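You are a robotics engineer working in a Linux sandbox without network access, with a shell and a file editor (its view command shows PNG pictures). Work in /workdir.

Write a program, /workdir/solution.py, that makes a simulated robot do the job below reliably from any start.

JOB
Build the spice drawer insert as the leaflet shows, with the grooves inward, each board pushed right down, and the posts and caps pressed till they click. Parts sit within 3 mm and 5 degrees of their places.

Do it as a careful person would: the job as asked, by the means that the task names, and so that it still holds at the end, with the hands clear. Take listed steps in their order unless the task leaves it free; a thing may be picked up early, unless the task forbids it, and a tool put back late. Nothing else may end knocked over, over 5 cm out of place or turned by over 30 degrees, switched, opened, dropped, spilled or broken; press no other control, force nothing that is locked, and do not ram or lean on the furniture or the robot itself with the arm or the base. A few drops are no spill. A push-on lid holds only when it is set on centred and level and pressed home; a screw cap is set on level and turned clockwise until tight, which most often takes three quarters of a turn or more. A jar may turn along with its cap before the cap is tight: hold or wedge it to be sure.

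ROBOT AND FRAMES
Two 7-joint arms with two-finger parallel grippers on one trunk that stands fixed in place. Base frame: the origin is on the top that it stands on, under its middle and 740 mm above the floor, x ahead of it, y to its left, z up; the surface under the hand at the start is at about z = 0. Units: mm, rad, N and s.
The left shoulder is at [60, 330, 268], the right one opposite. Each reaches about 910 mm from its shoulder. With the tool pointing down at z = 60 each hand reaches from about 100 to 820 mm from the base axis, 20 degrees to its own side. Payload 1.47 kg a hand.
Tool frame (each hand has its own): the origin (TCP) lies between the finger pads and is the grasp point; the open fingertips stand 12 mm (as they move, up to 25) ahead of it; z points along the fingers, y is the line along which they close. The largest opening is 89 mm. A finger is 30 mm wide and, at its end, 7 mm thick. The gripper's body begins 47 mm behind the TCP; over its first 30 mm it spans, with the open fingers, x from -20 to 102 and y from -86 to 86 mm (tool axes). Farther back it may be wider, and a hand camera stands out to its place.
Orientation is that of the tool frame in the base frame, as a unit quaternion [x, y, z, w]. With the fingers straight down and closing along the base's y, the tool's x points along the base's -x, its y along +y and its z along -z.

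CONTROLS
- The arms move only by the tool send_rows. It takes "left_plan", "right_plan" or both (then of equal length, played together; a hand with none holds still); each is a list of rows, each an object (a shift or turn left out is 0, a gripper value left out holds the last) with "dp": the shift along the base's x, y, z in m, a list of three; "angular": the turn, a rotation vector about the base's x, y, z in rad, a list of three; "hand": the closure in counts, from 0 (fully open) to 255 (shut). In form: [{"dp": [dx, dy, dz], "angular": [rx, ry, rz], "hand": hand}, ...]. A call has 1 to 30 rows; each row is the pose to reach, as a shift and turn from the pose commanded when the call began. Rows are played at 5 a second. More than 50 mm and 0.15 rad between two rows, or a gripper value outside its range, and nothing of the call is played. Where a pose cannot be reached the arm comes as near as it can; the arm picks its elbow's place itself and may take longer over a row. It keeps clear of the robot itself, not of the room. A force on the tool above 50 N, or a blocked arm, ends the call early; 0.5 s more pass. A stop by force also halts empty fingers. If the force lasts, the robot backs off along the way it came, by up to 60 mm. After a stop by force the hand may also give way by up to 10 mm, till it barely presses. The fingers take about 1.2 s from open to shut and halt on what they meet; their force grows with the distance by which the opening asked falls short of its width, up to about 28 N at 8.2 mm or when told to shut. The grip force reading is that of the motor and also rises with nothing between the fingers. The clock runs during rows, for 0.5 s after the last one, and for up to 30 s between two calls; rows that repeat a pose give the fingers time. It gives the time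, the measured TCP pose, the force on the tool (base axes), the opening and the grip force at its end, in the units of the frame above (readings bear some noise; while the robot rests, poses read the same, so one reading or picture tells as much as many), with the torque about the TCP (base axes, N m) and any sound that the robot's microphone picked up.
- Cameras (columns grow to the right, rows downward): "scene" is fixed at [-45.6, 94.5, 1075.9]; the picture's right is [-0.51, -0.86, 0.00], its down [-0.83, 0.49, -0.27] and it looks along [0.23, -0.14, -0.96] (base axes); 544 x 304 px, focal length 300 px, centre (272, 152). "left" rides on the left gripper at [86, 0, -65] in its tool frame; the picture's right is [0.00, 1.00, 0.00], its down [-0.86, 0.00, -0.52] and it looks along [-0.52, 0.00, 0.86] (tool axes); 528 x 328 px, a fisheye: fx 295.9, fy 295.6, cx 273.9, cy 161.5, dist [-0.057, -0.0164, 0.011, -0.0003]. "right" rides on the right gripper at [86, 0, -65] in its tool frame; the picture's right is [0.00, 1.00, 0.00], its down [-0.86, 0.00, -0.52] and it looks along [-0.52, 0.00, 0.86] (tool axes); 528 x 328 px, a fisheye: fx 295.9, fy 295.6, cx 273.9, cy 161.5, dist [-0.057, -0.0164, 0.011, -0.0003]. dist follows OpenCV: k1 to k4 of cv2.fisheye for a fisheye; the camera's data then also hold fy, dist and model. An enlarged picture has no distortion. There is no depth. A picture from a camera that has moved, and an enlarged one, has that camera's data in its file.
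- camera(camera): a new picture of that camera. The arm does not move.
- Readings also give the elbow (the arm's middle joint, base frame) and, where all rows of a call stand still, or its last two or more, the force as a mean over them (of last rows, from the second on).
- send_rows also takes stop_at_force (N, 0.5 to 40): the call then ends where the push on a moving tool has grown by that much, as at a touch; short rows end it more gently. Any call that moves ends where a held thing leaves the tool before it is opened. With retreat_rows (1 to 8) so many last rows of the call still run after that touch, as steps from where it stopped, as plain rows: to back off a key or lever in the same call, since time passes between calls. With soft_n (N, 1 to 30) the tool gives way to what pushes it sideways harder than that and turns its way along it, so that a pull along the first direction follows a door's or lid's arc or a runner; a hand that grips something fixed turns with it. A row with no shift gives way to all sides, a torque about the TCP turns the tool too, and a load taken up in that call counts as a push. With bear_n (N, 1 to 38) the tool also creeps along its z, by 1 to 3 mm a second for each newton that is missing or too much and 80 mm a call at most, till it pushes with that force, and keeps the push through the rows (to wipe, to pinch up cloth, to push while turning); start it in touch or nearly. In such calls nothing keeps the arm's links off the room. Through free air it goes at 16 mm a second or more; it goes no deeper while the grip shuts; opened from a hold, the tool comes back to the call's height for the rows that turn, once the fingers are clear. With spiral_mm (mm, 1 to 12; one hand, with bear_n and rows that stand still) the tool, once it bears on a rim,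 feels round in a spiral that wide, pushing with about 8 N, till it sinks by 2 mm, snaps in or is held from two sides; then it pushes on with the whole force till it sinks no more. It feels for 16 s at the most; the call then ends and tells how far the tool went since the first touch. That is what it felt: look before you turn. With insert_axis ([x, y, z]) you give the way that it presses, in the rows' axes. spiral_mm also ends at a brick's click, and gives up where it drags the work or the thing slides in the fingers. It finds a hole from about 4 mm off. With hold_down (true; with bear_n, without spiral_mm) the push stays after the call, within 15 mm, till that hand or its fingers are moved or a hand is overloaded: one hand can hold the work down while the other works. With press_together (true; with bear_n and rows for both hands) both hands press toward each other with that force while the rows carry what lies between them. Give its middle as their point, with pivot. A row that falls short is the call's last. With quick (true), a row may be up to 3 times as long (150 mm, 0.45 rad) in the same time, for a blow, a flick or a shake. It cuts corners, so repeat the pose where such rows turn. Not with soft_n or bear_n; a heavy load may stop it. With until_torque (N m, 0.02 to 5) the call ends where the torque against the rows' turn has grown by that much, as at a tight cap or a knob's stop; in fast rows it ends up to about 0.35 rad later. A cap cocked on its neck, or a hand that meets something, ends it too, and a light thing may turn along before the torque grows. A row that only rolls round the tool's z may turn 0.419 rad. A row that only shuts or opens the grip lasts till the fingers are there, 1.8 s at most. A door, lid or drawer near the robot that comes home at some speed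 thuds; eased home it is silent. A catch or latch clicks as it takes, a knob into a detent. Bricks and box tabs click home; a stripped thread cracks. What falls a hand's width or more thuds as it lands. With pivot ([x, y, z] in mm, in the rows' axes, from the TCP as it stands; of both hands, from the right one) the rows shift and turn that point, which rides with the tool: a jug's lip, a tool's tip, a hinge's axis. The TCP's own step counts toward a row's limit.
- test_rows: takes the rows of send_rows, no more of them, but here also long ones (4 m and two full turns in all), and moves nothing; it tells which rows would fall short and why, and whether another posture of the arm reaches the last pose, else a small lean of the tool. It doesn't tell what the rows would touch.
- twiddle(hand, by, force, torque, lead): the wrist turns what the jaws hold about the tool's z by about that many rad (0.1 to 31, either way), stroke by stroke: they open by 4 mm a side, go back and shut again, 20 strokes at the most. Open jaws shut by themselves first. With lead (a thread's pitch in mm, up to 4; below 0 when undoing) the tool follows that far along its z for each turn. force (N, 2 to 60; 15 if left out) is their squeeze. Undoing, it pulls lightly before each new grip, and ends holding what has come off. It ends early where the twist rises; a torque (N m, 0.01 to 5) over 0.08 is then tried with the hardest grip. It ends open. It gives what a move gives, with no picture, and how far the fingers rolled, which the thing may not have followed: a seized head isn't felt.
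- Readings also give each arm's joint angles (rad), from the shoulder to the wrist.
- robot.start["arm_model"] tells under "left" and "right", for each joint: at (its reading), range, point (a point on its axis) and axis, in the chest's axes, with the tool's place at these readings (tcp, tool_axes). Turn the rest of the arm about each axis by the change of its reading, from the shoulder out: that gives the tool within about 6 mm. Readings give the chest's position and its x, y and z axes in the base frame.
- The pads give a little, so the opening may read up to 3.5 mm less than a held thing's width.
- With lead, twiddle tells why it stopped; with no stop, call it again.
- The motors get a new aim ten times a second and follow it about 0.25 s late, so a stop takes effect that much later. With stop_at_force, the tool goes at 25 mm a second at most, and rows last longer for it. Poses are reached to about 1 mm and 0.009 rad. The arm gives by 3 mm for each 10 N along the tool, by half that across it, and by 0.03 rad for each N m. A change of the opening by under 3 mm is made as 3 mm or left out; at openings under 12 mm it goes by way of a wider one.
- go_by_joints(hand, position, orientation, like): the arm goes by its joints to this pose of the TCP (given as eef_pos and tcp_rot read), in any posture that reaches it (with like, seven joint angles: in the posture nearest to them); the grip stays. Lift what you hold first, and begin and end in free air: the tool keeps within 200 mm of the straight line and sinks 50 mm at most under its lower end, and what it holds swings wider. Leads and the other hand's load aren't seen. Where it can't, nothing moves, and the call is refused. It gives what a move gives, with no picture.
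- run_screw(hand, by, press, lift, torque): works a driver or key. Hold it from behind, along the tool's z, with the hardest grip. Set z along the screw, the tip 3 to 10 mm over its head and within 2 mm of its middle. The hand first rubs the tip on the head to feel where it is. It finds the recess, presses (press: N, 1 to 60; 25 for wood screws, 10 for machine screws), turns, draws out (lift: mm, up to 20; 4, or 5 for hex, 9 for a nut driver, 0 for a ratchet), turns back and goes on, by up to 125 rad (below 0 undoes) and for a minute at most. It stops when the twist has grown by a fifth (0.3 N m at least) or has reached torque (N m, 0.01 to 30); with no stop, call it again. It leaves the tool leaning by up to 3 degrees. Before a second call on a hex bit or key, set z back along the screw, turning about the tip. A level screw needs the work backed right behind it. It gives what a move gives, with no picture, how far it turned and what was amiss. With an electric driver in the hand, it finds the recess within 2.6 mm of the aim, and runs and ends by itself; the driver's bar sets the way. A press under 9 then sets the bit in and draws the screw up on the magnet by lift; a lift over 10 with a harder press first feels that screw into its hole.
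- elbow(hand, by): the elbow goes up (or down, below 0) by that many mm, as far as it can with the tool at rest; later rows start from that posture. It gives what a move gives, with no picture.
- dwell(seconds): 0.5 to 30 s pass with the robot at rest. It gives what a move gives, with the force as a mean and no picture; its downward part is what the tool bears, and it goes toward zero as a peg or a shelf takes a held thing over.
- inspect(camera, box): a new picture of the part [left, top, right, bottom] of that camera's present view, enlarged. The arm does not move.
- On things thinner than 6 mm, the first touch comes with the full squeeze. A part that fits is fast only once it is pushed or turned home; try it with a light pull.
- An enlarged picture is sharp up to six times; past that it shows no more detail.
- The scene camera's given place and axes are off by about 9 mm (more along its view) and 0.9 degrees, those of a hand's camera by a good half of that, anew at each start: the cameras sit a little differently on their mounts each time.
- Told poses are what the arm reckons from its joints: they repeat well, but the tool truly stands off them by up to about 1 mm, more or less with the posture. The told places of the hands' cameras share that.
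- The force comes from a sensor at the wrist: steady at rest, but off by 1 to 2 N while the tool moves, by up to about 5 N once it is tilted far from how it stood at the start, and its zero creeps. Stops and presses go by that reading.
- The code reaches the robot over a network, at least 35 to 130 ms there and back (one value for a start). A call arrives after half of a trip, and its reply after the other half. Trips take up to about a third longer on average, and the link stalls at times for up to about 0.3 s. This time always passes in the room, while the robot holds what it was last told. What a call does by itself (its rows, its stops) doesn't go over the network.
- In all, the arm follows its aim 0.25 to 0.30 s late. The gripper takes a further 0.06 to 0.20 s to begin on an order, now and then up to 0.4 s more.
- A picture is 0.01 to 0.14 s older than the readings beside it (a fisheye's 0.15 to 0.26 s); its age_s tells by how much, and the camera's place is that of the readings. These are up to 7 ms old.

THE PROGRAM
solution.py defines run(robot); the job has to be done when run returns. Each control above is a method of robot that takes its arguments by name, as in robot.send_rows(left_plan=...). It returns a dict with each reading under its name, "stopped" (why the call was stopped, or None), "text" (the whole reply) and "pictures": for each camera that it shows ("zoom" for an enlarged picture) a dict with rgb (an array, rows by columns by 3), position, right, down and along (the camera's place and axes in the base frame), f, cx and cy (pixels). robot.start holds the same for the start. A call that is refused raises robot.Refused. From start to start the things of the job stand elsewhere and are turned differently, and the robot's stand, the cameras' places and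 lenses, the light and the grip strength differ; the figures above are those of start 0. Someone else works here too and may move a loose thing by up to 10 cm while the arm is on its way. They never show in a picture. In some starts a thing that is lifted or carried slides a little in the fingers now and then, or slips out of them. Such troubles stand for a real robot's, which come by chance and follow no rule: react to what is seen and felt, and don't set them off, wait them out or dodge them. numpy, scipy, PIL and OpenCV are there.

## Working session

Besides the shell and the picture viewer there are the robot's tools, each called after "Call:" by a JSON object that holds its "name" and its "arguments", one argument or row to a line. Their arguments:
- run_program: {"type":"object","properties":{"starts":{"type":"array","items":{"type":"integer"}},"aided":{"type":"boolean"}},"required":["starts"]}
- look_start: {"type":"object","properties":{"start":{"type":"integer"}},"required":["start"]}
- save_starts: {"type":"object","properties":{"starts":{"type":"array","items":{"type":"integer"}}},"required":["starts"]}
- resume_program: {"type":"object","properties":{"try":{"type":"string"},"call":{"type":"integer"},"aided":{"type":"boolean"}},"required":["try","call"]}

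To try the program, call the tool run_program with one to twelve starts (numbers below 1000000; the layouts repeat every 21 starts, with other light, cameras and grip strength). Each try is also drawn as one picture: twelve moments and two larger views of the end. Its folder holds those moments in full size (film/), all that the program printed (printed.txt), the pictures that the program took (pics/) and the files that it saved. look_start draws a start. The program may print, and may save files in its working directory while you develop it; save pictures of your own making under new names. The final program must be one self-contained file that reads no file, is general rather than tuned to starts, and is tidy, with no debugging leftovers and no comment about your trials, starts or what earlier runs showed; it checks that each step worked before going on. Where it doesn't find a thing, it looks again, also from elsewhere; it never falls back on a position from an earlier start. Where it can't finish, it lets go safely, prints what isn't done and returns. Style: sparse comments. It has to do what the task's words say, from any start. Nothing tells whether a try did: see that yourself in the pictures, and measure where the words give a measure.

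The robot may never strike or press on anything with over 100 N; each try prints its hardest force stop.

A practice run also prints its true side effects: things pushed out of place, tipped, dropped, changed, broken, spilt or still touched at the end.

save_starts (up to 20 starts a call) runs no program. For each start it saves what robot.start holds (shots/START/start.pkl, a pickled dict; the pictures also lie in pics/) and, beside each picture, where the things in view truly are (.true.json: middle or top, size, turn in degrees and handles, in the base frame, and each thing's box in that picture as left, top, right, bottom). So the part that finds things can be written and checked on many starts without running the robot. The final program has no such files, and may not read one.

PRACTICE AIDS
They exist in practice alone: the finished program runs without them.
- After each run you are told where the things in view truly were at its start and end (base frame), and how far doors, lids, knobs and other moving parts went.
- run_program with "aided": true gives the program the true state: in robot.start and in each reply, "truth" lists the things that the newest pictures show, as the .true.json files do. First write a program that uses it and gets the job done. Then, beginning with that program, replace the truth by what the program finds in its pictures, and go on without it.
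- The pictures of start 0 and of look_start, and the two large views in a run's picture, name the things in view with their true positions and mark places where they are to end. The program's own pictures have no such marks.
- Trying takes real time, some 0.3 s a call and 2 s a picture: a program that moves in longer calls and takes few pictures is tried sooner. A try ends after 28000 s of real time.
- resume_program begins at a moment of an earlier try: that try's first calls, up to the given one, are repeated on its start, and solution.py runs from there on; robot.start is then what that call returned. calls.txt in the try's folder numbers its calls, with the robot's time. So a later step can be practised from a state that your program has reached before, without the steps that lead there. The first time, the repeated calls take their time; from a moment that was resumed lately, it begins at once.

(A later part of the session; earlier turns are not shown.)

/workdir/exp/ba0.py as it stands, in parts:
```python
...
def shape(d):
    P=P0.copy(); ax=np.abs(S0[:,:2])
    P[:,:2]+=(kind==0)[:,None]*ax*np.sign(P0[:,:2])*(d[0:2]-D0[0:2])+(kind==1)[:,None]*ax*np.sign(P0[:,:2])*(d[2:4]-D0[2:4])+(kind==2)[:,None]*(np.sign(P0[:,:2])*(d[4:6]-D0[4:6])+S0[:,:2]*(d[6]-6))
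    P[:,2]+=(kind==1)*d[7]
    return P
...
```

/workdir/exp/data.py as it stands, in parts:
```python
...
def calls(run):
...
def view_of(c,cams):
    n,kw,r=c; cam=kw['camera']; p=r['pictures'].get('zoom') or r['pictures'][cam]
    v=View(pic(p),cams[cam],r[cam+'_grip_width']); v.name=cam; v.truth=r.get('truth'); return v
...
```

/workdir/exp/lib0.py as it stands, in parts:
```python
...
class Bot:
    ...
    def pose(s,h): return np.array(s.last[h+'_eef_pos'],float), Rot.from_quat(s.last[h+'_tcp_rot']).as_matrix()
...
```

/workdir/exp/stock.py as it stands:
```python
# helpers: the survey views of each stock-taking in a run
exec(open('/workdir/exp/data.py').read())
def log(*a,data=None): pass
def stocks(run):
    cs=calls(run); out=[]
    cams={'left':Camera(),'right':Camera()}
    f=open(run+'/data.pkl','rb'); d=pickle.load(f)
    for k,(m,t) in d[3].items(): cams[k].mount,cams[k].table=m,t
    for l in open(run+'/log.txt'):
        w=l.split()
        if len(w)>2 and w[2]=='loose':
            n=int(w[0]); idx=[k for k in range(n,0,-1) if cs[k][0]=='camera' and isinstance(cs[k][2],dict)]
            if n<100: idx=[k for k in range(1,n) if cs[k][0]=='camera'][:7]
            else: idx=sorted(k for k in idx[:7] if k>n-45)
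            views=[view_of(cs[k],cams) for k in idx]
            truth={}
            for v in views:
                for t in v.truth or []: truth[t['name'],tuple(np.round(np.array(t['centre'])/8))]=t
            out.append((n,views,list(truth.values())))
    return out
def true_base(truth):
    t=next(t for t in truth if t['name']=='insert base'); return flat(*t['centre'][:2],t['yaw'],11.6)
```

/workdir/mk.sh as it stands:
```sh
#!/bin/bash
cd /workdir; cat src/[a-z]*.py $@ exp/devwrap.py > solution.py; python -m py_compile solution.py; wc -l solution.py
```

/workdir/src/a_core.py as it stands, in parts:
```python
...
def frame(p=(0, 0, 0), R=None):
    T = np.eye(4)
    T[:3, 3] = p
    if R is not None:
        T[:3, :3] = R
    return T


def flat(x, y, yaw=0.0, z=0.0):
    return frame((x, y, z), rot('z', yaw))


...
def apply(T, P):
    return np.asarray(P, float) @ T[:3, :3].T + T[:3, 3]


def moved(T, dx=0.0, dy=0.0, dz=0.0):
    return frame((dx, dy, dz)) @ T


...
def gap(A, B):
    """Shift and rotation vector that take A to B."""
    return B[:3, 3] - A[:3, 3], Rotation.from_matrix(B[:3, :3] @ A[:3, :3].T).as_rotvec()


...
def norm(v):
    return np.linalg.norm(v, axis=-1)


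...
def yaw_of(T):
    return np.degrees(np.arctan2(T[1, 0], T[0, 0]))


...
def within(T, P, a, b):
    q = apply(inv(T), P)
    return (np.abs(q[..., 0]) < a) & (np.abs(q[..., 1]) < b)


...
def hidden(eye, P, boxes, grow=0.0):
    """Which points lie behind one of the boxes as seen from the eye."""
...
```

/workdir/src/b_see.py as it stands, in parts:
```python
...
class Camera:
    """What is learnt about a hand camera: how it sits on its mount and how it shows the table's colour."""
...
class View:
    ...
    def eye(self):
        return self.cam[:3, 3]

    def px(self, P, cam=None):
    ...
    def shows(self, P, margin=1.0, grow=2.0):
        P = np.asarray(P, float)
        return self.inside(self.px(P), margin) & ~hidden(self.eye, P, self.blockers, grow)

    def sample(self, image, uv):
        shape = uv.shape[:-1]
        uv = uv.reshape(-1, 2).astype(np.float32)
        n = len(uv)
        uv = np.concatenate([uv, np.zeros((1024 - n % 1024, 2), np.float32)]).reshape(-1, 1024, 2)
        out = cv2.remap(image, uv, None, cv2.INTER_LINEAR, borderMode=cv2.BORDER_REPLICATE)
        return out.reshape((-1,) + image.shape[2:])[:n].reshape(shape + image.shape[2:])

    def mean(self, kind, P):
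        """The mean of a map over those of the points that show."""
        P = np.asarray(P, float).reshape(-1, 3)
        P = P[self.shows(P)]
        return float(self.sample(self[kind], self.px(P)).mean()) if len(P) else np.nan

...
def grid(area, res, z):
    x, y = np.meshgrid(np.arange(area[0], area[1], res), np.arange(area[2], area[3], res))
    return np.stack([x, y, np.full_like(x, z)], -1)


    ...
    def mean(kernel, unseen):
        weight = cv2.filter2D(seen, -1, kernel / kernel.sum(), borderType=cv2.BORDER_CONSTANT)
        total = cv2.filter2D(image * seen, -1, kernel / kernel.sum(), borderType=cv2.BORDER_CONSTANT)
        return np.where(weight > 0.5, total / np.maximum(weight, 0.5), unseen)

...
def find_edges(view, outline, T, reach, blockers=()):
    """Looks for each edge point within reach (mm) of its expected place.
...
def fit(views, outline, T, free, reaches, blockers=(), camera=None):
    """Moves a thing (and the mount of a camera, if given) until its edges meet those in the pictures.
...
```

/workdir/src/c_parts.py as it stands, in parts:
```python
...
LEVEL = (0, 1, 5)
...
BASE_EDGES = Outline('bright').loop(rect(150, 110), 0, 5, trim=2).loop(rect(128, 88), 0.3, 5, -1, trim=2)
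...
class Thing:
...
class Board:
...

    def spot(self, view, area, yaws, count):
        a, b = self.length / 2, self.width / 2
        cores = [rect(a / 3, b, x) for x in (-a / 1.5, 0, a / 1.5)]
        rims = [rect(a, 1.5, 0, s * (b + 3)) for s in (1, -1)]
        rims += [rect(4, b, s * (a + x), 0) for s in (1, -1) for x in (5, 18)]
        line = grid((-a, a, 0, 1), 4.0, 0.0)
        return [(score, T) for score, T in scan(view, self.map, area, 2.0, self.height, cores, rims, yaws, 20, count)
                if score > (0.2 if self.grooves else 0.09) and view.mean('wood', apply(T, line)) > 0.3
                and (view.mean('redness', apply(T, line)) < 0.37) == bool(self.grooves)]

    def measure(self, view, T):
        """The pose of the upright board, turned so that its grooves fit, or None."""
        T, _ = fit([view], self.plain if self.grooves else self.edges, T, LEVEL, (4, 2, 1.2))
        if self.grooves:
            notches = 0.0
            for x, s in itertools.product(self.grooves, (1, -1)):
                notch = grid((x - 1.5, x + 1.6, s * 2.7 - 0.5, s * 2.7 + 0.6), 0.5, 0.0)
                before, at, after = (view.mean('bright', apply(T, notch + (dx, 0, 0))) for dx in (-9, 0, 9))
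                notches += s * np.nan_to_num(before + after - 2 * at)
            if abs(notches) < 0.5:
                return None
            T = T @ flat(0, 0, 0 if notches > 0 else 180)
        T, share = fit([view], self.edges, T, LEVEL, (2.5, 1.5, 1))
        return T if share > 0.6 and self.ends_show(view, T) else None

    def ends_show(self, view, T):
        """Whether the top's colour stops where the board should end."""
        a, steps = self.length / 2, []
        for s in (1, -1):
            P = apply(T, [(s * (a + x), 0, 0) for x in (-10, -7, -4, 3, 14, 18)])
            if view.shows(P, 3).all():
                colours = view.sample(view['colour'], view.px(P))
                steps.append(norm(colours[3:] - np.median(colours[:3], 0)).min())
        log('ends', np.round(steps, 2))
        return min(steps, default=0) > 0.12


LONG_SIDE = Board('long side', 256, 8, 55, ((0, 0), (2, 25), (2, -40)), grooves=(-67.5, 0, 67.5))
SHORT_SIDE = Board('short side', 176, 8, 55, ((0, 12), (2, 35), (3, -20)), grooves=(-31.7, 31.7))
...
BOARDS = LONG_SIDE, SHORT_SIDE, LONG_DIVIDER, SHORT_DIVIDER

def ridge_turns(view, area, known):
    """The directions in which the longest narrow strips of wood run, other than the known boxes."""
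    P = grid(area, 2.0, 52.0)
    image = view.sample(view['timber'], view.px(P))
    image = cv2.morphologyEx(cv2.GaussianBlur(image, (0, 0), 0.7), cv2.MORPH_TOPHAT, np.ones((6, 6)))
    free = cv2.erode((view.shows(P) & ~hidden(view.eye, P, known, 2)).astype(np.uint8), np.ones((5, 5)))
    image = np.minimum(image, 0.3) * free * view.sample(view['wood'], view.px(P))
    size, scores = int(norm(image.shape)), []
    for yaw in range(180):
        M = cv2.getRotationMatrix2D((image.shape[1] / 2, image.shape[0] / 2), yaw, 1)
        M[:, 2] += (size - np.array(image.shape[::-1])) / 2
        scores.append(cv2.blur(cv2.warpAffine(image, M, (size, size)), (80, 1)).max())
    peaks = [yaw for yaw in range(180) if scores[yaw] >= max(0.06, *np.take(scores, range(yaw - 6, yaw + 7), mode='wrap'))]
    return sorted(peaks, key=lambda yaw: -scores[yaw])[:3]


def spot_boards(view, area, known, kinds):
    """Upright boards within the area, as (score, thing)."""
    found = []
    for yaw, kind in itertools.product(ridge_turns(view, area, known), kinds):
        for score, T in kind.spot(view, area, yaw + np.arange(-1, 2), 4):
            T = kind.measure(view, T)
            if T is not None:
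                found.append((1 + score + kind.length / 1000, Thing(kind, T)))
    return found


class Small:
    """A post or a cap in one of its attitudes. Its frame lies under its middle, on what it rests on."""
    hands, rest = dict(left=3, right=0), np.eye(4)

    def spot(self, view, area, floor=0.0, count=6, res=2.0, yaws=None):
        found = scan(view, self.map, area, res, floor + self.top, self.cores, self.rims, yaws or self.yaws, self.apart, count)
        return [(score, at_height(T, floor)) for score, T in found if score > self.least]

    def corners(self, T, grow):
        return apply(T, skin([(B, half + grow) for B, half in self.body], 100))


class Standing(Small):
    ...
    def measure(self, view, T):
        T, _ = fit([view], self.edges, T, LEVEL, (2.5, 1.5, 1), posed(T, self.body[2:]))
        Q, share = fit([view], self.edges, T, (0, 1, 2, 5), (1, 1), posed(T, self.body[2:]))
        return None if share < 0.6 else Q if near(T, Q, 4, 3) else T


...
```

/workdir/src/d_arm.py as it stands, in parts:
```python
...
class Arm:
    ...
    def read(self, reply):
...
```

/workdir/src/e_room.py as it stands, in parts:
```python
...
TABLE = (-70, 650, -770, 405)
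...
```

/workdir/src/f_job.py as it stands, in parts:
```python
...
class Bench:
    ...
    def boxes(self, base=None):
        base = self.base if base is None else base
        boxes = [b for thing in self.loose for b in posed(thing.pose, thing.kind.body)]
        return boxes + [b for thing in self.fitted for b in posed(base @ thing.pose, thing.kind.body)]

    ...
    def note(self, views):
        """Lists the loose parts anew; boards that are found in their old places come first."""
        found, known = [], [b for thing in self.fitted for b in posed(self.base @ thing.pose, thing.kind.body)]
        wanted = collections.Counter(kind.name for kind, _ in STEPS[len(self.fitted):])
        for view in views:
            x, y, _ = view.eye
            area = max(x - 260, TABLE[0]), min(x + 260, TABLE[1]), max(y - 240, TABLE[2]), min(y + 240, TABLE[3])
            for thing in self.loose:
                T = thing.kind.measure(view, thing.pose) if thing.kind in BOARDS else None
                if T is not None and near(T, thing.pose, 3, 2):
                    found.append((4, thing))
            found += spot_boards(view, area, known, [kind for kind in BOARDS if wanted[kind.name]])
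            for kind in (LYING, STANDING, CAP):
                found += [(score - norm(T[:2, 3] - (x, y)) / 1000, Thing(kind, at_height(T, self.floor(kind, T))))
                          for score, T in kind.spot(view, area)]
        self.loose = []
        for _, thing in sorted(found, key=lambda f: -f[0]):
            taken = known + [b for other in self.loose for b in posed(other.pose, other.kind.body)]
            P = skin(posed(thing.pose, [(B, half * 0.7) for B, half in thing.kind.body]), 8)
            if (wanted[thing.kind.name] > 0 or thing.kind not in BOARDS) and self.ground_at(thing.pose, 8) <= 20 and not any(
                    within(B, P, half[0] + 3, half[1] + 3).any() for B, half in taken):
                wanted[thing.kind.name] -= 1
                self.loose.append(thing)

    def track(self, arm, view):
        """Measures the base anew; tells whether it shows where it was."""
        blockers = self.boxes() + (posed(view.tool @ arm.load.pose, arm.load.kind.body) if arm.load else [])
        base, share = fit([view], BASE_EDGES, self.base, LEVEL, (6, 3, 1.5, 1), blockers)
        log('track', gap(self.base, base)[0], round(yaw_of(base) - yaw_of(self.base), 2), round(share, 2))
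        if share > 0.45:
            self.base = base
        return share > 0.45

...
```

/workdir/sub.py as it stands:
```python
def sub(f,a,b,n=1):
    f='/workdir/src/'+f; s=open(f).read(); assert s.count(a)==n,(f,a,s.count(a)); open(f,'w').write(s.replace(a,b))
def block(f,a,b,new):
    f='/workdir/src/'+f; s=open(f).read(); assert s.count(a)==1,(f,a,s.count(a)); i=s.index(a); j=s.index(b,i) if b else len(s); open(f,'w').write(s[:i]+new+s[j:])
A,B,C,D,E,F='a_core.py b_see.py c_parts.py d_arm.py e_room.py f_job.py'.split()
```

```bash
cd /workdir; cat > tmp/e5.py <<'E'
exec(open('/workdir/exp/stock.py').read())
ims=[]
for r in ['029_start1','029_start5','029_start7','029_start10','031_start11']:
    n,views,truth=stocks('runs/'+r)[0]
    for t in truth:
        k=next((k for k in BOARDS if k.name==t['name']),None)
        if not k: continue
        T=flat(*t['centre'][:2],t['yaw'],t['foot_top_z'][1]); out=[]
        for i,v in enumerate(views):
            Q,share=fit([v],k.plain if k.grooves else k.edges,T,LEVEL,(4,2,1.2))
            if share<0.6: continue
            a=k.length/2; st=[]
            for s in (1,-1):
                P = apply(Q, [(s * (a + x), 0, 0) for x in (-10, -7, -4, 3, 14, 18)])
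                if v.shows(P,3).all():
                    c=v.sample(v['colour'],v.px(P)); st.append(float(round(norm(c[3:]-np.median(c[:3],0)).min(),2)))
            out.append((i,round(float(share),2),round(float(gap(T,Q)[0][0])),st))
        print(r[4:],k.name,t['centre'][:2],out)
E
python tmp/e5.py | sed 's/np.float64//g' | cut -c1-200
```

```text
start1 long side [360.0, 55.0] [(0, 0.96, -1, [0.6200000047683716, 1.149999976158142]), (1, 0.96, -1, [1.090000033378601, 0.8500000238418579]), (3, 0.96, -2, [0.8899999856948853, 0.9200000166893005])]
start1 short side [325.0, -380.0] [(2, 0.96, -2, [0.8700000047683716, 0.75]), (4, 0.96, -2, [0.9599999785423279, 1.0]), (6, 1.0, -2, [0.9900000095367432])]
start1 long divider [360.0, 125.0] [(0, 0.99, -1, [0.28999999165534973, 0.3700000047683716]), (1, 0.98, -1, [0.41999998688697815, 0.47999998927116394]), (3, 0.95, -2, [0.3799999952316284, 0.5])]
start1 long side [360.0, 20.0] [(0, 0.96, -1, [0.4699999988079071, 1.0]), (1, 0.97, -2, [1.1100000143051147]), (3, 0.96, -2, [0.8399999737739563, 1.0199999809265137])]
start1 short side [325.0, -415.0] [(2, 0.92, -3, [0.75, 0.7599999904632568]), (4, 0.96, -2, [1.2000000476837158, 0.9399999976158142]), (5, 0.97, -2, [1.2300000190734863]), (6, 1.0, -3, [1.539999961853
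start1 long divider [360.0, 90.0] [(0, 0.97, -1, [0.28999999165534973, 0.20999999344348907]), (1, 0.98, -1, [0.38999998569488525, 0.6399999856948853]), (3, 0.99, -2, [0.3400000035762787, 0.5])]
start1 short divider [325.0, -450.0] [(4, 0.98, -2, [0.49000000953674316, 0.36000001430511475]), (5, 0.92, -2, [0.4099999964237213]), (6, 1.0, -2, [0.3400000035762787])]
start1 short divider [325.0, -485.0] [(4, 0.99, -2, [0.5600000023841858, 0.4099999964237213]), (5, 0.86, -2, [0.3199999928474426, 0.36000001430511475]), (6, 0.62, -2, [0.3499999940395355])]
start1 short divider [325.0, -520.0] [(4, 1.0, -2, [0.5799999833106995, 0.33000001311302185]), (5, 0.92, -2, [0.3499999940395355, 0.3799999952316284]), (6, 0.6, -2, [0.2800000011920929])]
start5 long side [310.0, 55.0] [(0, 0.96, -1, [0.8100000023841858, 1.2300000190734863]), (1, 0.96, 0, [1.0700000524520874, 0.5899999737739563]), (3, 0.96, -1, [1.0199999809265137, 0.5])]
start5 short side [275.0, -380.0] [(2, 0.96, -2, [0.7200000286102295, 1.2100000381469727]), (4, 0.96, -1, [1.100000023841858, 1.149999976158142]), (5, 1.0, -1, [1.5199999809265137]), (6, 0.95, 0, [1.0
start5 long divider [310.0, 125.0] [(0, 0.98, -1, [0.28999999165534973, 0.33000001311302185]), (1, 0.99, 0, [0.38999998569488525, 0.5099999904632568]), (3, 0.95, -1, [0.4699999988079071, 0.56999999284
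start5 long side [310.0, 20.0] [(0, 0.95, -1, [0.699999988079071, 1.1399999856948853]), (1, 0.96, -1, [0.9800000190734863]), (3, 0.95, -1, [1.1399999856948853, 1.399999976158142])]
start5 short side [275.0, -415.0] [(2, 0.96, -2, [1.409999966621399, 0.5699999928474426]), (4, 0.96, -1, [1.2899999618530273, 1.1299999952316284]), (5, 0.97, -1, [1.8200000524520874]), (6, 0.96, -1, [
start5 long divider [310.0, 90.0] [(0, 0.95, -1, [0.33000001311302185, 0.27000001072883606]), (1, 0.94, 0, [0.3799999952316284, 0.8700000047683716]), (3, 0.98, -1, [0.4000000059604645, 0.2899999916553
start5 short divider [275.0, -450.0] [(2, 0.88, -3, [0.5299999713897705, 0.33000001311302185]), (4, 0.99, -1, [0.5699999928474426, 0.4699999988079071]), (5, 1.0, -1, [0.4300000071525574, 0.34999999403
start5 short divider [275.0, -485.0] [(2, 0.83, -2, [0.7699999809265137, 0.28999999165534973]), (4, 0.97, -1, [0.550000011920929, 0.46000000834465027]), (5, 0.97, -1, [0.4300000071525574, 0.3700000047
start5 short divider [275.0, -520.0] [(4, 0.92, -1, [0.6899999976158142, 0.3400000035762787]), (5, 1.0, -1, [0.4099999964237213, 0.5099999904632568]), (6, 0.94, -1, [0.33000001311302185])]
start7 long side [310.0, 55.0] [(0, 0.97, 0, [0.6299999952316284, 1.1100000143051147]), (1, 0.96, 0, [0.9100000262260437, 0.7699999809265137]), (3, 0.96, -2, [1.0499999523162842, 0.9200000166893005])]
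start7 short side [275.0, -380.0] [(2, 0.96, -1, [0.7900000214576721, 1.2999999523162842]), (4, 0.96, -1, [1.0499999523162842, 1.1799999475479126]), (5, 1.0, -1, [1.5700000524520874]), (6, 0.95, -1, [
start7 long divider [310.0, 125.0] [(0, 0.98, 0, [0.30000001192092896, 0.3100000023841858]), (1, 0.98, 0, [0.38999998569488525, 0.47999998927116394]), (3, 0.95, -1, [0.5199999809265137, 0.569999992847
start7 long side [310.0, 20.0] [(0, 0.96, 0, [0.6499999761581421, 1.1200000047683716]), (1, 0.97, -1, [1.0800000429153442]), (3, 0.96, -2, [1.2999999523162842, 1.159999966621399])]
start7 short side [275.0, -415.0] [(2, 0.96, -1, [1.3700000047683716, 0.7799999713897705]), (4, 0.96, -1, [1.2000000476837158, 1.059999942779541]), (5, 0.97, -1, [1.7699999809265137]), (6, 0.96, -1, [
start7 long divider [310.0, 90.0] [(0, 0.96, 1, [0.3100000023841858, 0.23999999463558197]), (1, 0.96, 0, [0.36000001430511475, 0.5799999833106995]), (3, 0.99, -1, [0.41999998688697815, 0.6299999952316
start7 short divider [275.0, -450.0] [(2, 0.91, -2, [0.4099999964237213, 0.28999999165534973]), (4, 1.0, -1, [0.5199999809265137, 0.47999998927116394]), (5, 1.0, -1, [0.41999998688697815, 0.3600000143
start7 short divider [275.0, -485.0] [(2, 0.99, -1, [0.49000000953674316, 0.3199999928474426]), (4, 0.98, -1, [0.5299999713897705, 0.44999998807907104]), (5, 0.99, -1, [0.4300000071525574, 0.379999995
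start7 short divider [275.0, -520.0] [(4, 0.91, -1, [0.6399999856948853, 0.3799999952316284]), (5, 1.0, -1, [0.41999998688697815, 0.5099999904632568]), (6, 0.94, -1, [0.3100000023841858])]
start10 long side [310.0, 55.0] [(0, 0.95, -1, [0.7599999904632568, 1.1200000047683716]), (1, 0.96, 0, [1.2999999523162842, 0.8100000023841858]), (3, 0.96, 0, [1.0199999809265137, 0.949999988079071])]
start10 short side [275.0, -380.0] [(2, 0.94, 0, [0.6700000166893005]), (4, 0.96, 0, [1.1699999570846558, 1.2100000381469727]), (5, 1.0, 0, [1.4600000381469727]), (6, 0.97, 0, [1.0499999523162842])]
start10 long divider [310.0, 125.0] [(0, 0.99, -1, [0.3799999952316284, 0.3499999940395355]), (1, 0.98, 0, [0.3799999952316284, 0.5400000214576721]), (3, 0.95, 0, [0.5099999904632568, 0.55000001192092
start10 long side [310.0, 20.0] [(0, 0.96, -1, [0.5400000214576721, 1.2400000095367432]), (1, 0.98, -1, [1.1399999856948853]), (3, 0.95, 0, [1.25, 1.2300000190734863])]
start10 short side [275.0, -415.0] [(2, 0.97, -1, [1.399999976158142, 0.6899999976158142]), (4, 0.96, 0, [1.2100000381469727, 1.1399999856948853]), (5, 0.97, 0, [1.7599999904632568]), (6, 0.95, 0, [1.
start10 long divider [310.0, 90.0] [(0, 0.97, -1, [0.38999998569488525, 0.27000001072883606]), (1, 0.97, 0, [0.4000000059604645, 0.6100000143051147]), (3, 1.0, 0, [0.4000000059604645, 0.61000001430511
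start10 short divider [275.0, -450.0] [(2, 0.74, -2, [0.41999998688697815, 0.3100000023841858]), (4, 0.96, 0, [0.550000011920929, 0.4699999988079071]), (5, 0.97, 0, [0.41999998688697815, 0.30000001192
start10 short divider [275.0, -485.0] [(4, 1.0, -1, [0.5099999904632568, 0.4699999988079071]), (5, 1.0, 0, [0.3799999952316284, 0.33000001311302185]), (6, 0.99, -1, [0.3499999940395355])]
start10 short divider [275.0, -520.0] [(4, 0.92, 0, [0.6100000143051147, 0.36000001430511475]), (5, 1.0, 0, [0.38999998569488525, 0.5099999904632568]), (6, 0.93, -1, [0.28999999165534973])]
start11 long side [423.0, -166.0] [(0, 0.98, 0, [1.090000033378601]), (2, 0.87, 1, [0.6299999952316284, 0.8299999833106995]), (3, 0.93, 1, [0.28999999165534973])]
start11 short side [325.0, -125.0] [(0, 1.0, -1, [1.4800000190734863]), (2, 0.96, 0, [2.0299999713897705, 1.4800000190734863]), (3, 0.93, 1, [1.850000023841858])]
start11 long divider [310.0, 125.0] [(0, 0.99, -1, [0.2800000011920929, 0.3400000035762787]), (1, 0.96, 1, [0.3700000047683716, 0.5099999904632568]), (3, 0.94, 0, [0.49000000953674316, 0.6200000047683
start11 long side [233.0, -171.0] [(0, 0.94, 1, [0.5199999809265137]), (2, 0.87, 1, [0.4399999976158142, 0.8100000023841858]), (3, 0.95, 1, [0.6200000047683716])]
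start11 short side [275.0, -415.0] [(2, 0.96, 1, [1.2200000286102295, 0.9200000166893005]), (4, 0.96, 0, [1.2200000286102295, 1.0]), (5, 0.96, 1, [1.7300000190734863]), (6, 0.92, 0, [1.220000028610229
start11 long divider [310.0, 90.0] [(0, 0.95, -1, [0.30000001192092896, 0.3199999928474426]), (1, 0.93, 2, [0.3799999952316284, 0.5899999737739563]), (3, 0.99, 0, [0.38999998569488525, 0.5799999833106
start11 short divider [275.0, -450.0] [(2, 0.91, 0, [0.44999998807907104, 0.3799999952316284]), (4, 0.97, 0, [0.550000011920929, 0.4699999988079071]), (5, 0.99, 0, [0.3700000047683716]), (6, 1.0, 0, [
start11 short divider [275.0, -485.0] [(2, 1.0, 0, [0.4699999988079071, 0.36000001430511475]), (4, 1.0, 0, [0.5699999928474426, 0.4699999988079071]), (5, 1.0, 1, [0.4399999976158142, 0.430000007152557
start11 short divider [275.0, -520.0] [(4, 0.96, 1, [0.7400000095367432, 0.4000000059604645]), (5, 1.0, 1, [0.4399999976158142, 0.5400000214576721]), (6, 0.93, 0, [0.33000001311302185])]
```

```bash
cd /workdir; cat > tmp/e6.py <<'E'
exec(open('/workdir/exp/stock.py').read())
n,views,truth=stocks('runs/029_start7')[0]
for view in views:
    x,y,_=view.eye
    area = max(x - 260, TABLE[0]), min(x + 260, TABLE[1]), max(y - 240, TABLE[2]), min(y + 240, TABLE[3])
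    t=time.time(); ys=ridge_turns(view,area,[]); t1=time.time()
    f=spot_boards(view,area,[],BOARDS)
    print(view.eye.round(),ys,round(t1-t,1),round(time.time()-t1,1),[(round(s,2),th.kind.name,*th.pose[:2,3].round().tolist()) for s,th in f])
E
python tmp/e6.py
```

```text
[148. 159. 429.] [0, 88, 16] 0.2 3.1 []
[438. 189. 429.] [0, 1, 88] 0.2 3.0 []
[ 310. -177.  443.] [86, 176, 111] 0.2 3.4 []
[336.  76. 373.] [1, 88, 17] 0.2 3.4 [(1.65, 'long side', 308.0, 56.0), (1.5, 'long divider', 309.0, 126.0), (1.49, 'long divider', 309.0, 91.0)]
[ 300. -442.  353.] [0, 90, 164] 0.2 3.2 [(1.65, 'short side', 274.0, -414.0), (1.64, 'short side', 274.0, -379.0), (1.55, 'short divider', 274.0, -484.0), (1.49, 'short divider', 274.0, -449.0)]
[ 440. -507.  402.] [0, 149, 133] 0.1 2.9 []
[ 143. -590.  404.] [179, 90, 108] 0.1 2.7 []
```

```bash
cd /workdir; cat > tmp/ed.py <<'E'
from sub import *
sub(C,"yaw + np.arange(-1, 2), 4)","yaw + np.arange(-1, 2), 9)")
sub(C,"        log('ends', np.round(steps, 2))\n","")
sub(F,'''                          for score, T in kind.spot(view, area)]''','''                          for score, T in kind.spot(view, area) if not hidden(view.eye, apply(T, (0, 0, kind.top)), known, 3)]''')
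E
python tmp/ed.py; sed -i 's/Pool(8)/Pool(2)/; s/S\[:4\]/S[:3:2]/' tmp/e4.py; python tmp/e6.py | cut -c1-250; python tmp/e4.py '029_*' '031*' 2>&1 | cut -c1-260
```

```text
[148. 159. 429.] [0, 88, 16] 0.1 2.8 []
[438. 189. 429.] [0, 1, 88] 0.1 2.7 []
[ 310. -177.  443.] [86, 176, 111] 0.2 3.1 []
[336.  76. 373.] [1, 88, 17] 0.1 3.3 [(1.65, 'long side', 308.0, 56.0), (1.5, 'long divider', 309.0, 126.0), (1.49, 'long divider', 309.0, 91.0)]
[ 300. -442.  353.] [0, 90, 164] 0.2 3.4 [(1.65, 'short side', 274.0, -414.0), (1.64, 'short side', 274.0, -379.0), (1.55, 'short divider', 274.0, -484.0), (1.49, 'short divider', 274.0, -449.0), (1.46, 'short divider', 274.0, -520.0)]
[ 440. -507.  402.] [0, 149, 133] 0.1 3.0 []
[ 143. -590.  404.] [179, 90, 108] 0.1 2.8 []
029_start1 82 33s n=17 miss [] false [('post', [574.0, 126.0]), ('cap', [510.0, -541.0])]
029_start1 838 14s n=2 miss [('post cap', [302.0, -331.0, 77.0], 0)] false []
029_start10 81 34s n=17 miss [] false [('post', [553.0, 136.0]), ('cap', [368.0, -603.0])]
029_start11 87 35s n=17 miss [] false [('cap', [420.0, -478.0])]
029_start12 88 33s n=17 miss [] false [('cap', [461.0, -475.0])]
029_start2 81 33s n=17 miss [] false [('cap', [399.0, -582.0])]
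029_start3 88 34s n=17 miss [('spice insert leaflet', [546.0, -225.0, 133.0], 0)] false [('cap', [252.0, -688.0])]
029_start4 87 34s n=17 miss [] false []
029_start5 82 34s n=16 miss [('long side', [310.0, 55.0, 28.0], 0)] false [('cap', [444.0, -533.0])]
029_start5 182 34s n=15 miss [('long side', [310.0, 55.0, 28.0], 0), ('long divider', [310.0, 90.0, 25.0], 0)] false [('cap', [445.0, -534.0])]
029_start6 82 33s n=17 miss [] false [('post', [407.0, 308.0]), ('cap', [548.0, -568.0])]
029_start7 82 34s n=16 miss [('long side', [310.0, 20.0, 28.0], 0)] false [('post', [346.0, 255.0]), ('cap', [364.0, -637.0])]
029_start7 238 35s n=16 miss [('long side', [310.0, 20.0, 28.0], 0)] false [('post', [345.0, 255.0]), ('cap', [364.0, -639.0])]
029_start8 84 34s n=17 miss [('spice insert leaflet', [533.0, -235.0, 133.0], 0)] false [('cap', [480.0, -594.0])]
029_start9 82 33s n=17 miss [] false [('post', [506.0, 183.0]), ('cap', [476.0, -516.0])]
031_start11 928 28s n=10 miss [('short side', [325.0, -125.0, 40.0], 0)] false [('cap', [420.0, -478.0])]
031_start11 1063 29s n=9 miss [('short side', [325.0, -125.0, 40.0], 0)] false [('cap', [422.0, -477.0])]
```

```bash
cd /workdir; cat > tmp/e6.py <<'E'
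exec(open('/workdir/exp/stock.py').read())
for r,i,kind in (('029_start7',3,LONG_SIDE),('029_start5',3,LONG_SIDE),('031_start11',2,SHORT_SIDE)):
    n,views,truth=stocks('runs/'+r)[0]; view=views[i]
    x,y,_=view.eye
    area = max(x - 260, TABLE[0]), min(x + 260, TABLE[1]), max(y - 240, TABLE[2]), min(y + 240, TABLE[3])
    ys=ridge_turns(view,area,[]); print(r,ys)
    for yaw in ys:
      for sc,T in kind.spot(view,area,yaw+np.arange(-1,2),9):
        Q,s=fit([view],kind.plain,T,LEVEL,(4,2,1.2))
        print('  ',round(sc,2),T[:2,3],round(yaw_of(T)),Q[:2,3],round(yaw_of(Q),1),round(s,2),kind.ends_show(view,Q),kind.measure(view,T) is not None)
E
python tmp/e6.py
```

```text
029_start7 [1, 88, 17]
   0.41 [303.92  19.89] 0 [303.95  20.75] -0.0 0.8 False False
   0.4 [307.92  55.89] 0 [308.48  55.58] 0.0 0.96 True True
   0.2 [273.92  19.89] 2 [273.92  20.71] 0.0 0.69 False False
029_start5 [0, 82, 25]
   0.47 [307.14  19.3 ] 0 [308.58  19.83] -0.1 0.95 True True
   0.2 [241.14  53.3 ] -1 [244.62  54.96] -0.2 0.69 False False
031_start11 [41, 91, 178]
   0.64 [ 326.78 -123.92] 40 [ 328.54 -120.75] 40.5 0.95 False False
   0.24 [ 270.78 -413.92] 179 [ 269.68 -415.54] 180.0 0.78 False False
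```

```bash
cd /workdir; cat > tmp/ed.py <<'E'
from sub import *
block(C,'    def spot(self, view, area, yaws, count):','    def measure(self, view, T):\n        """The pose of the upright','''    def steps(self, view, T, shifts, margin):
        """How much the top's colour changes at either end, for each shift along the board; nan where an end is hidden."""
        x = np.add.outer(shifts, np.outer((1, -1), self.length / 2 + np.array([-6 - margin, -3 - margin, -margin, margin, 14, 18])))
        P = apply(T, x[..., None] * (1, 0, 0))
        colours = view.sample(view['colour'], view.px(P))
        steps = norm(colours[:, :, 3:] - np.median(colours[:, :, :3], 2, keepdims=True)).min(2)
        return np.where(view.shows(P, 3).all(2), steps, np.nan)

    def spot(self, view, strip):
        """The pose of a board whose top is that strip, or None."""
        line = grid((-70, 70, 0, 1), 4.0, 0.0)
        if (view.mean('redness', apply(strip, line)) < 0.37) != bool(self.grooves):
            return None
        shifts = np.arange(60 - self.length / 2, self.length / 2 - 60)
        steps = gaussian_filter1d(np.nan_to_num(self.steps(view, strip, shifts, 2.0).min(1)), 1.5)
        return self.measure(view, strip @ frame((shifts[steps.argmax()], 0, 0))) if steps.max() > 0.1 else None

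''')
block(C,'        return T if share > 0.6 and self.ends_show','LONG_SIDE = ','''        steps = self.steps(view, T, [0], 3.5)
        return T if share > 0.6 and (steps > 0.12).any() and not (steps < 0.12).any() else None


''')
block(C,'def ridge_turns(','class Small:','''def spot_strips(view, area, known):
    """Frames on long narrow strips of wood at the height of a board's top, other than the known boxes."""
    P = grid(area, 2.0, 52.0)
    image = view.sample(view['timber'], view.px(P))
    image = cv2.morphologyEx(cv2.GaussianBlur(image, (0, 0), 0.7), cv2.MORPH_TOPHAT, np.ones((6, 6)))
    free = cv2.erode((view.shows(P) & ~hidden(view.eye, P, known, 2)).astype(np.uint8), np.ones((5, 5)))
    image = np.sqrt(image) * free * view.sample(view['wood'], view.px(P))
    size, peaks, strips = int(norm(image.shape)), [], []
    for yaw in range(180):
        M = cv2.getRotationMatrix2D((image.shape[1] / 2, image.shape[0] / 2), yaw, 1)
        M[:, 2] += (size - np.array(image.shape[::-1])) / 2
        scores, back = cv2.blur(cv2.warpAffine(image, M, (size, size)), (81, 3)), cv2.invertAffineTransform(M)
        peaks += [(scores[v, u], yaw, *(P[0, 0, :2] + 2 * back @ (u, v, 1))) for v, u in enumerate(scores.argmax(1)) if scores[v, u] > 0.2]
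    for _, yaw, x, y in sorted(peaks, reverse=True):
        if len(strips) < 12 and not any(within(T, (x, y, 0), 130, 14) for T in strips):
            strips.append(flat(x, y, yaw, 52))
    return strips


def spot_boards(view, area, base, known, kinds):
    """The upright boards within the area."""
    found = []
    for strip, kind in itertools.product(spot_strips(view, area, known), kinds):
        z = kind.height + base[2, 3] * within(base, strip[:3, 3], 150, 110)
        T = kind.spot(view, moved(strip, *((strip[:3, 3] - view.eye) * (z - 52) / (52 - view.eye[2]))))
        if T is not None:
            found.append(Thing(kind, T))
    return found


''')
sub(F,"            found += spot_boards(view, area, known, [kind for kind in BOARDS if wanted[kind.name]])",
"""            found += [(2 + thing.kind.length / 1000 - norm(thing.pose[:2, 3] - (x, y)) / 10000, thing)
                      for thing in spot_boards(view, area, self.base, known, [kind for kind in BOARDS if wanted[kind.name]])]""")
E
python tmp/ed.py; cat > tmp/e6.py <<'E'
exec(open('/workdir/exp/stock.py').read())
for r in ('029_start7','031_start11'):
  n,views,truth=stocks('runs/'+r)[0]
  for view in views:
    x,y,_=view.eye
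    area = max(x - 260, TABLE[0]), min(x + 260, TABLE[1]), max(y - 240, TABLE[2]), min(y + 240, TABLE[3])
    t=time.time(); ys=spot_strips(view,area,[]); t1=time.time()
    f=spot_boards(view,area,true_base(truth),[],BOARDS)
    print(view.eye.round(),len(ys),round(t1-t,1),round(time.time()-t1,1),[(th.kind.name[::3],*th.pose[:2,3].round().tolist()) for th in f])
E
python tmp/e6.py | cut -c1-250; python tmp/e4.py '029_*' '031*' 2>&1 | cut -c1-200
```

```text
[148. 159. 429.] 0 0.2 0.2 []
[438. 189. 429.] 0 0.1 0.1 []
[ 310. -177.  443.] 0 0.2 0.2 []
[336.  76. 373.] 0 0.2 0.2 []
[ 300. -442.  353.] 0 0.2 0.2 []
[ 440. -507.  402.] 0 0.2 0.1 []
[ 143. -590.  404.] 0 0.1 0.1 []
[147. 165. 421.] 0 0.2 0.1 []
[436. 193. 421.] 0 0.1 0.1 []
[ 311. -186.  436.] 0 0.2 0.2 []
[337.  69. 365.] 0 0.2 0.2 []
[ 300. -452.  346.] 0 0.2 0.2 []
[ 439. -516.  397.] 0 0.2 0.1 []
[ 135. -593.  395.] 0 0.1 0.2 []
/workdir/src/c_parts.py:113: RuntimeWarning: invalid value encountered in sqrt
  image = np.sqrt(image) * free * view.sample(view['wood'], view.px(P))
/workdir/src/c_parts.py:113: RuntimeWarning: invalid value encountered in sqrt
  image = np.sqrt(image) * free * view.sample(view['wood'], view.px(P))
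029_start1 82 12s n=8 miss [('long side', [360.0, 55.0, 28.0], 0), ('short side', [325.0, -380.0, 28.0], 0), ('long divider', [360.0, 125.0, 25.0], 0), ('long side', [360.0, 20.0, 28.0], 0), ('short s
029_start1 838 13s n=2 miss [('post cap', [302.0, -331.0, 77.0], 0)] false []
029_start10 81 12s n=8 miss [('long side', [310.0, 55.0, 28.0], 0), ('short side', [275.0, -380.0, 28.0], 0), ('long divider', [310.0, 125.0, 25.0], 0), ('long side', [310.0, 20.0, 28.0], 0), ('short 
029_start11 87 12s n=8 miss [('long side', [310.0, 55.0, 28.0], 0), ('short side', [275.0, -380.0, 28.0], 0), ('long divider', [310.0, 125.0, 25.0], 0), ('long side', [310.0, 20.0, 28.0], 0), ('short 
029_start12 88 12s n=8 miss [('long side', [360.0, 55.0, 28.0], 0), ('short side', [325.0, -380.0, 28.0], 0), ('long divider', [360.0, 125.0, 25.0], 0), ('long side', [360.0, 20.0, 28.0], 0), ('short 
029_start2 81 12s n=8 miss [('long side', [310.0, 55.0, 28.0], 0), ('short side', [275.0, -380.0, 28.0], 0), ('long divider', [310.0, 125.0, 25.0], 0), ('long side', [310.0, 20.0, 28.0], 0), ('short s
029_start3 88 12s n=8 miss [('long side', [310.0, 55.0, 28.0], 0), ('short side', [275.0, -380.0, 28.0], 0), ('long divider', [310.0, 125.0, 25.0], 0), ('long side', [310.0, 20.0, 28.0], 0), ('short s
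029_start4 87 12s n=8 miss [('long side', [310.0, 55.0, 28.0], 0), ('short side', [275.0, -380.0, 28.0], 0), ('long divider', [310.0, 125.0, 25.0], 0), ('long side', [310.0, 20.0, 28.0], 0), ('short s
029_start5 82 12s n=8 miss [('long side', [310.0, 55.0, 28.0], 0), ('short side', [275.0, -380.0, 28.0], 0), ('long divider', [310.0, 125.0, 25.0], 0), ('long side', [310.0, 20.0, 28.0], 0), ('short s
029_start5 182 12s n=8 miss [('long side', [310.0, 55.0, 28.0], 0), ('short side', [275.0, -380.0, 28.0], 0), ('long divider', [310.0, 125.0, 25.0], 0), ('long side', [310.0, 20.0, 28.0], 0), ('short 
029_start6 82 12s n=8 miss [('long side', [360.0, 55.0, 28.0], 0), ('short side', [325.0, -380.0, 28.0], 0), ('long divider', [360.0, 125.0, 25.0], 0), ('long side', [360.0, 20.0, 28.0], 0), ('short s
029_start7 82 12s n=8 miss [('long side', [310.0, 55.0, 28.0], 0), ('short side', [275.0, -380.0, 28.0], 0), ('long divider', [310.0, 125.0, 25.0], 0), ('long side', [310.0, 20.0, 28.0], 0), ('short s
029_start7 238 11s n=8 miss [('long side', [310.0, 55.0, 28.0], 0), ('short side', [275.0, -380.0, 28.0], 0), ('long divider', [310.0, 125.0, 25.0], 0), ('long side', [310.0, 20.0, 28.0], 0), ('short 
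029_start8 84 11s n=8 miss [('long side', [310.0, 55.0, 28.0], 0), ('short side', [275.0, -380.0, 28.0], 0), ('long divider', [310.0, 125.0, 25.0], 0), ('long side', [310.0, 20.0, 28.0], 0), ('short s
029_start9 82 11s n=8 miss [('long side', [310.0, 55.0, 28.0], 0), ('short side', [275.0, -380.0, 28.0], 0), ('long divider', [310.0, 125.0, 25.0], 0), ('long side', [310.0, 20.0, 28.0], 0), ('short s
031_start11 928 11s n=4 miss [('short side', [325.0, -125.0, 40.0], 0), ('long divider', [310.0, 125.0, 25.0], 0), ('short side', [275.0, -415.0, 28.0], 0), ('long divider', [310.0, 90.0, 25.0], 0), (
031_start11 1063 12s n=4 miss [('short side', [325.0, -125.0, 40.0], 0), ('long divider', [310.0, 125.0, 25.0], 0), ('long divider', [310.0, 90.0, 25.0], 0), ('short divider', [275.0, -450.0, 25.0], 0/workdir/src/c_parts.py:113: RuntimeWarning: invalid value encountered in sqrt
  image = np.sqrt(image) * free * view.sample(view['wood'], view.px(P))
```

```bash
cd /workdir; sed -i 's/cv2.MORPH_TOPHAT, np.ones((6, 6)))/cv2.MORPH_TOPHAT, np.ones((7, 7)))/' src/c_parts.py;  python tmp/e6.py | cut -c1-250
```

```text
[148. 159. 429.] 10 0.2 0.4 [('lgi', 310.0, 54.0), ('lgi', 310.0, 20.0), ('lgid', 310.0, 125.0), ('lgid', 311.0, 90.0)]
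[438. 189. 429.] 12 0.2 0.4 [('lgi', 310.0, 56.0), ('lgid', 310.0, 91.0), ('lgid', 310.0, 126.0)]
[ 310. -177.  443.] 5 0.2 0.3 [('srse', 274.0, -415.0), ('srse', 274.0, -380.0)]
[336.  76. 373.] 12 0.2 0.5 [('lgi', 308.0, 56.0), ('lgi', 308.0, 20.0), ('lgid', 309.0, 91.0), ('srdir', 330.0, 90.0), ('lgid', 309.0, 126.0)]
[ 300. -442.  353.] 12 0.3 0.5 [('srse', 274.0, -414.0), ('srse', 274.0, -379.0), ('srdir', 274.0, -484.0), ('srdir', 274.0, -520.0), ('srdir', 274.0, -449.0)]
[ 440. -507.  402.] 8 0.2 0.3 [('srdir', 274.0, -449.0), ('srdir', 274.0, -484.0), ('srdir', 274.0, -519.0)]
[ 143. -590.  404.] 5 0.2 0.2 []
[147. 165. 421.] 6 0.2 0.3 [('lgid', 309.0, 125.0), ('lgid', 309.0, 90.0)]
[436. 193. 421.] 5 0.1 0.2 [('lgid', 311.0, 124.0), ('lgid', 312.0, 89.0)]
[ 311. -186.  436.] 8 0.2 0.4 [('lgi', 424.0, -165.0), ('srse', 326.0, -125.0), ('lgi', 234.0, -174.0), ('srse', 276.0, -415.0)]
[337.  69. 365.] 9 0.2 0.3 [('lgid', 310.0, 90.0), ('srdir', 329.0, 90.0), ('lgid', 310.0, 125.0)]
[ 300. -452.  346.] 10 0.2 0.5 [('srse', 275.0, -414.0), ('srdir', 275.0, -484.0), ('srdir', 276.0, -519.0), ('srdir', 275.0, -449.0)]
[ 439. -516.  397.] 6 0.1 0.3 [('srdir', 276.0, -484.0), ('srdir', 276.0, -519.0)]
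[ 135. -593.  395.] 5 0.2 0.2 []
```

```bash
cd /workdir; python tmp/e4.py '029_*' '031*' '028_*' 2>&1 | sed -E "s/\('(cap|post)', \[[-0-9., ]*\]\),? ?//g; s/\('spice[^)]*\),? ?//" | cut -c1-160 | grep -v 'miss \[\] false \[\]'; echo done
```

```text
029_start1 838 14s n=2 miss [('post cap', [302.0, -331.0, 77.0], 0)] false []
029_start2 81 14s n=17 miss [('long divider', [310.0, 125.0, 25.0], 0), ('long divider', [310.0, 90.0, 25.0], 0), ('short divider', [275.0, -450.0, 25.0], 0)] f
029_start3 88 13s n=16 miss [('long divider', [310.0, 125.0, 25.0], 0), ('short divider', [275.0, -450.0, 25.0], 0), ] false [('long divider', [315.0, -451.0]),
029_start8 84 14s n=17 miss [('long divider', [310.0, 125.0, 25.0], 0), ('short divider', [275.0, -450.0, 25.0], 0), ] false [('long divider', [315.0, -449.0]),
028_start2 81 14s n=16 miss [('long divider', [310.0, 125.0, 25.0], 0), ('long divider', [310.0, 90.0, 25.0], 0), ('short divider', [275.0, -450.0, 25.0], 0)] f
028_start3 88 14s n=17 miss [('long divider', [310.0, 125.0, 25.0], 0), ('long divider', [310.0, 90.0, 25.0], 0), ('short divider', [275.0, -450.0, 25.0], 0), ]
028_start4 365 13s n=13 miss [('corner post', [156.0, 278.0, 11.0], 90)] false []
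done
```

```bash
cd /workdir; cat > tmp/ed.py <<'E'
from sub import *
sub(C,'''    def measure(self, view, T):
        """The pose of the upright''','''    def measure(self, view, T, least=0.6):
        """The pose of the upright''')
sub(C,"return T if share > 0.6 and (steps","return T if share > least and (steps")
sub(C,"strip @ frame((shifts[steps.argmax()], 0, 0)))","strip @ frame((shifts[steps.argmax()], 0, 0)), 0.83)")
E
python tmp/ed.py; python tmp/e4.py '029_*' '031*' '028_*' '012_*' 2>&1 | sed -E "s/\('(cap|post)', \[[-0-9., ]*\]\),? ?//g; s/\('spice[^)]*\),? ?//" | cut -c1-160 | grep -v 'miss \[\] false \[\]'; echo done
```

```text
029_start1 838 12s n=2 miss [('post cap', [302.0, -331.0, 77.0], 0)] false []
028_start4 365 14s n=13 miss [('corner post', [156.0, 278.0, 11.0], 90)] false []
runs/012_start0 FileNotFoundError(2, 'No such file or directory')
runs/012_start1 FileNotFoundError(2, 'No such file or directory')
runs/012_start2 FileNotFoundError(2, 'No such file or directory')
runs/012_start3 FileNotFoundError(2, 'No such file or directory')
runs/012_start4 FileNotFoundError(2, 'No such file or directory')
runs/012_start5 FileNotFoundError(2, 'No such file or directory')
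runs/012_start6 FileNotFoundError(2, 'No such file or directory')
runs/012_start7 FileNotFoundError(2, 'No such file or directory')
runs/012_start8 FileNotFoundError(2, 'No such file or directory')
runs/012_start9 FileNotFoundError(2, 'No such file or directory')
done
```

```bash
cd /workdir; cat > tmp/ed.py <<'E'
from sub import *
sub(F,'''        """Measures the base anew; tells whether it shows where it was."""''','''        """Measures the base anew, if enough of it is in view; False where it is not in its place."""''')
sub(F,'''        base, share = fit([view], BASE_EDGES, self.base, LEVEL, (6, 3, 1.5, 1), blockers)
''','''        if len(find_edges(view, BASE_EDGES, self.base, 1, blockers)[0]) < 30:
            log('track: not in view')
            return True
        base, share = fit([view], BASE_EDGES, self.base, LEVEL, (6, 3, 1.5, 1), blockers)
''')
E
python tmp/ed.py; cat > tmp/e7.py <<'E'
exec(open('/workdir/exp/stock.py').read())
res=collections.Counter()
for r in sorted(glob.glob('runs/029_*')):
    cs=calls(r); cams={'left':Camera(),'right':Camera()}
    d=pickle.load(open(r+'/data.pkl','rb'))
    for k,(m,t) in d[3].items(): cams[k].mount,cams[k].table=m,t
    for l in open(r+'/log.txt'):
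        w=l.split()
        if len(w)>4 and w[2]=='grip' and w[3] in('long','short'):
            kind=next(k for k in BOARDS if k.name==w[3]+' '+w[4]); n=int(w[0]); h='right'
            m=n
            while cs[m][0]!='camera': m-=1
            v=view_of(cs[m],cams); p=np.array(cs[n][2][cs[m][1]['camera']+'_eef_pos'])
            t=min((t for t in v.truth if t['name']==kind.name),key=lambda t:norm(np.array(t['centre'])-p))
            T=flat(*t['centre'][:2],t['yaw'],t['foot_top_z'][1])
            Q=kind.measure(v,T); res[kind.name,Q is not None]+=1
            if Q is None: print(r,m,kind.name,kind.steps(v,T,[0],3.5))
            for s in (-30,-12,12,30): res['moved',kind.measure(v,T@frame((s,0,0))) is not None]+=1
print(res)
E
python tmp/e7.py
```

```text
Counter({('moved', False): 211, ('moved', True): 41, ('long side', True): 19, ('short divider', True): 18, ('short side', True): 14, ('long divider', True): 12})
```

```bash
cd /workdir; sed -i "s/for s in (-30,-12,12,30): .*/for s in (-50,-30,-12,12,30,50):\n                M=kind.measure(v,T@frame((s,0,0))); res['moved',None if M is None else 'ok' if near(M,Q,3,181) else ('bad',kind.name,s)]+=1/" tmp/e7.py; python tmp/e7.py
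```

```text
Counter({('moved', None): 335, ('long side', True): 19, ('short divider', True): 18, ('moved', ('bad', 'short divider', -30)): 16, ('short side', True): 14, ('long divider', True): 12, ('moved', ('bad', 'short divider', 12)): 6, ('moved', ('bad', 'short divider', -12)): 6, ('moved', ('bad', 'short side', -12)): 4, ('moved', ('bad', 'short side', 12)): 4, ('moved', ('bad', 'long side', -12)): 3, ('moved', ('bad', 'short divider', 30)): 1, ('moved', ('bad', 'long side', 12)): 1, ('moved', ('bad', 'short divider', 50)): 1, ('moved', ('bad', 'short side', 50)): 1})
```

```bash
cd /workdir; python exp/smoke.py runs/024_start9 82 && ./mk.sh
```

```text
ok 17 622 calls 10 s
1686 solution.py
```

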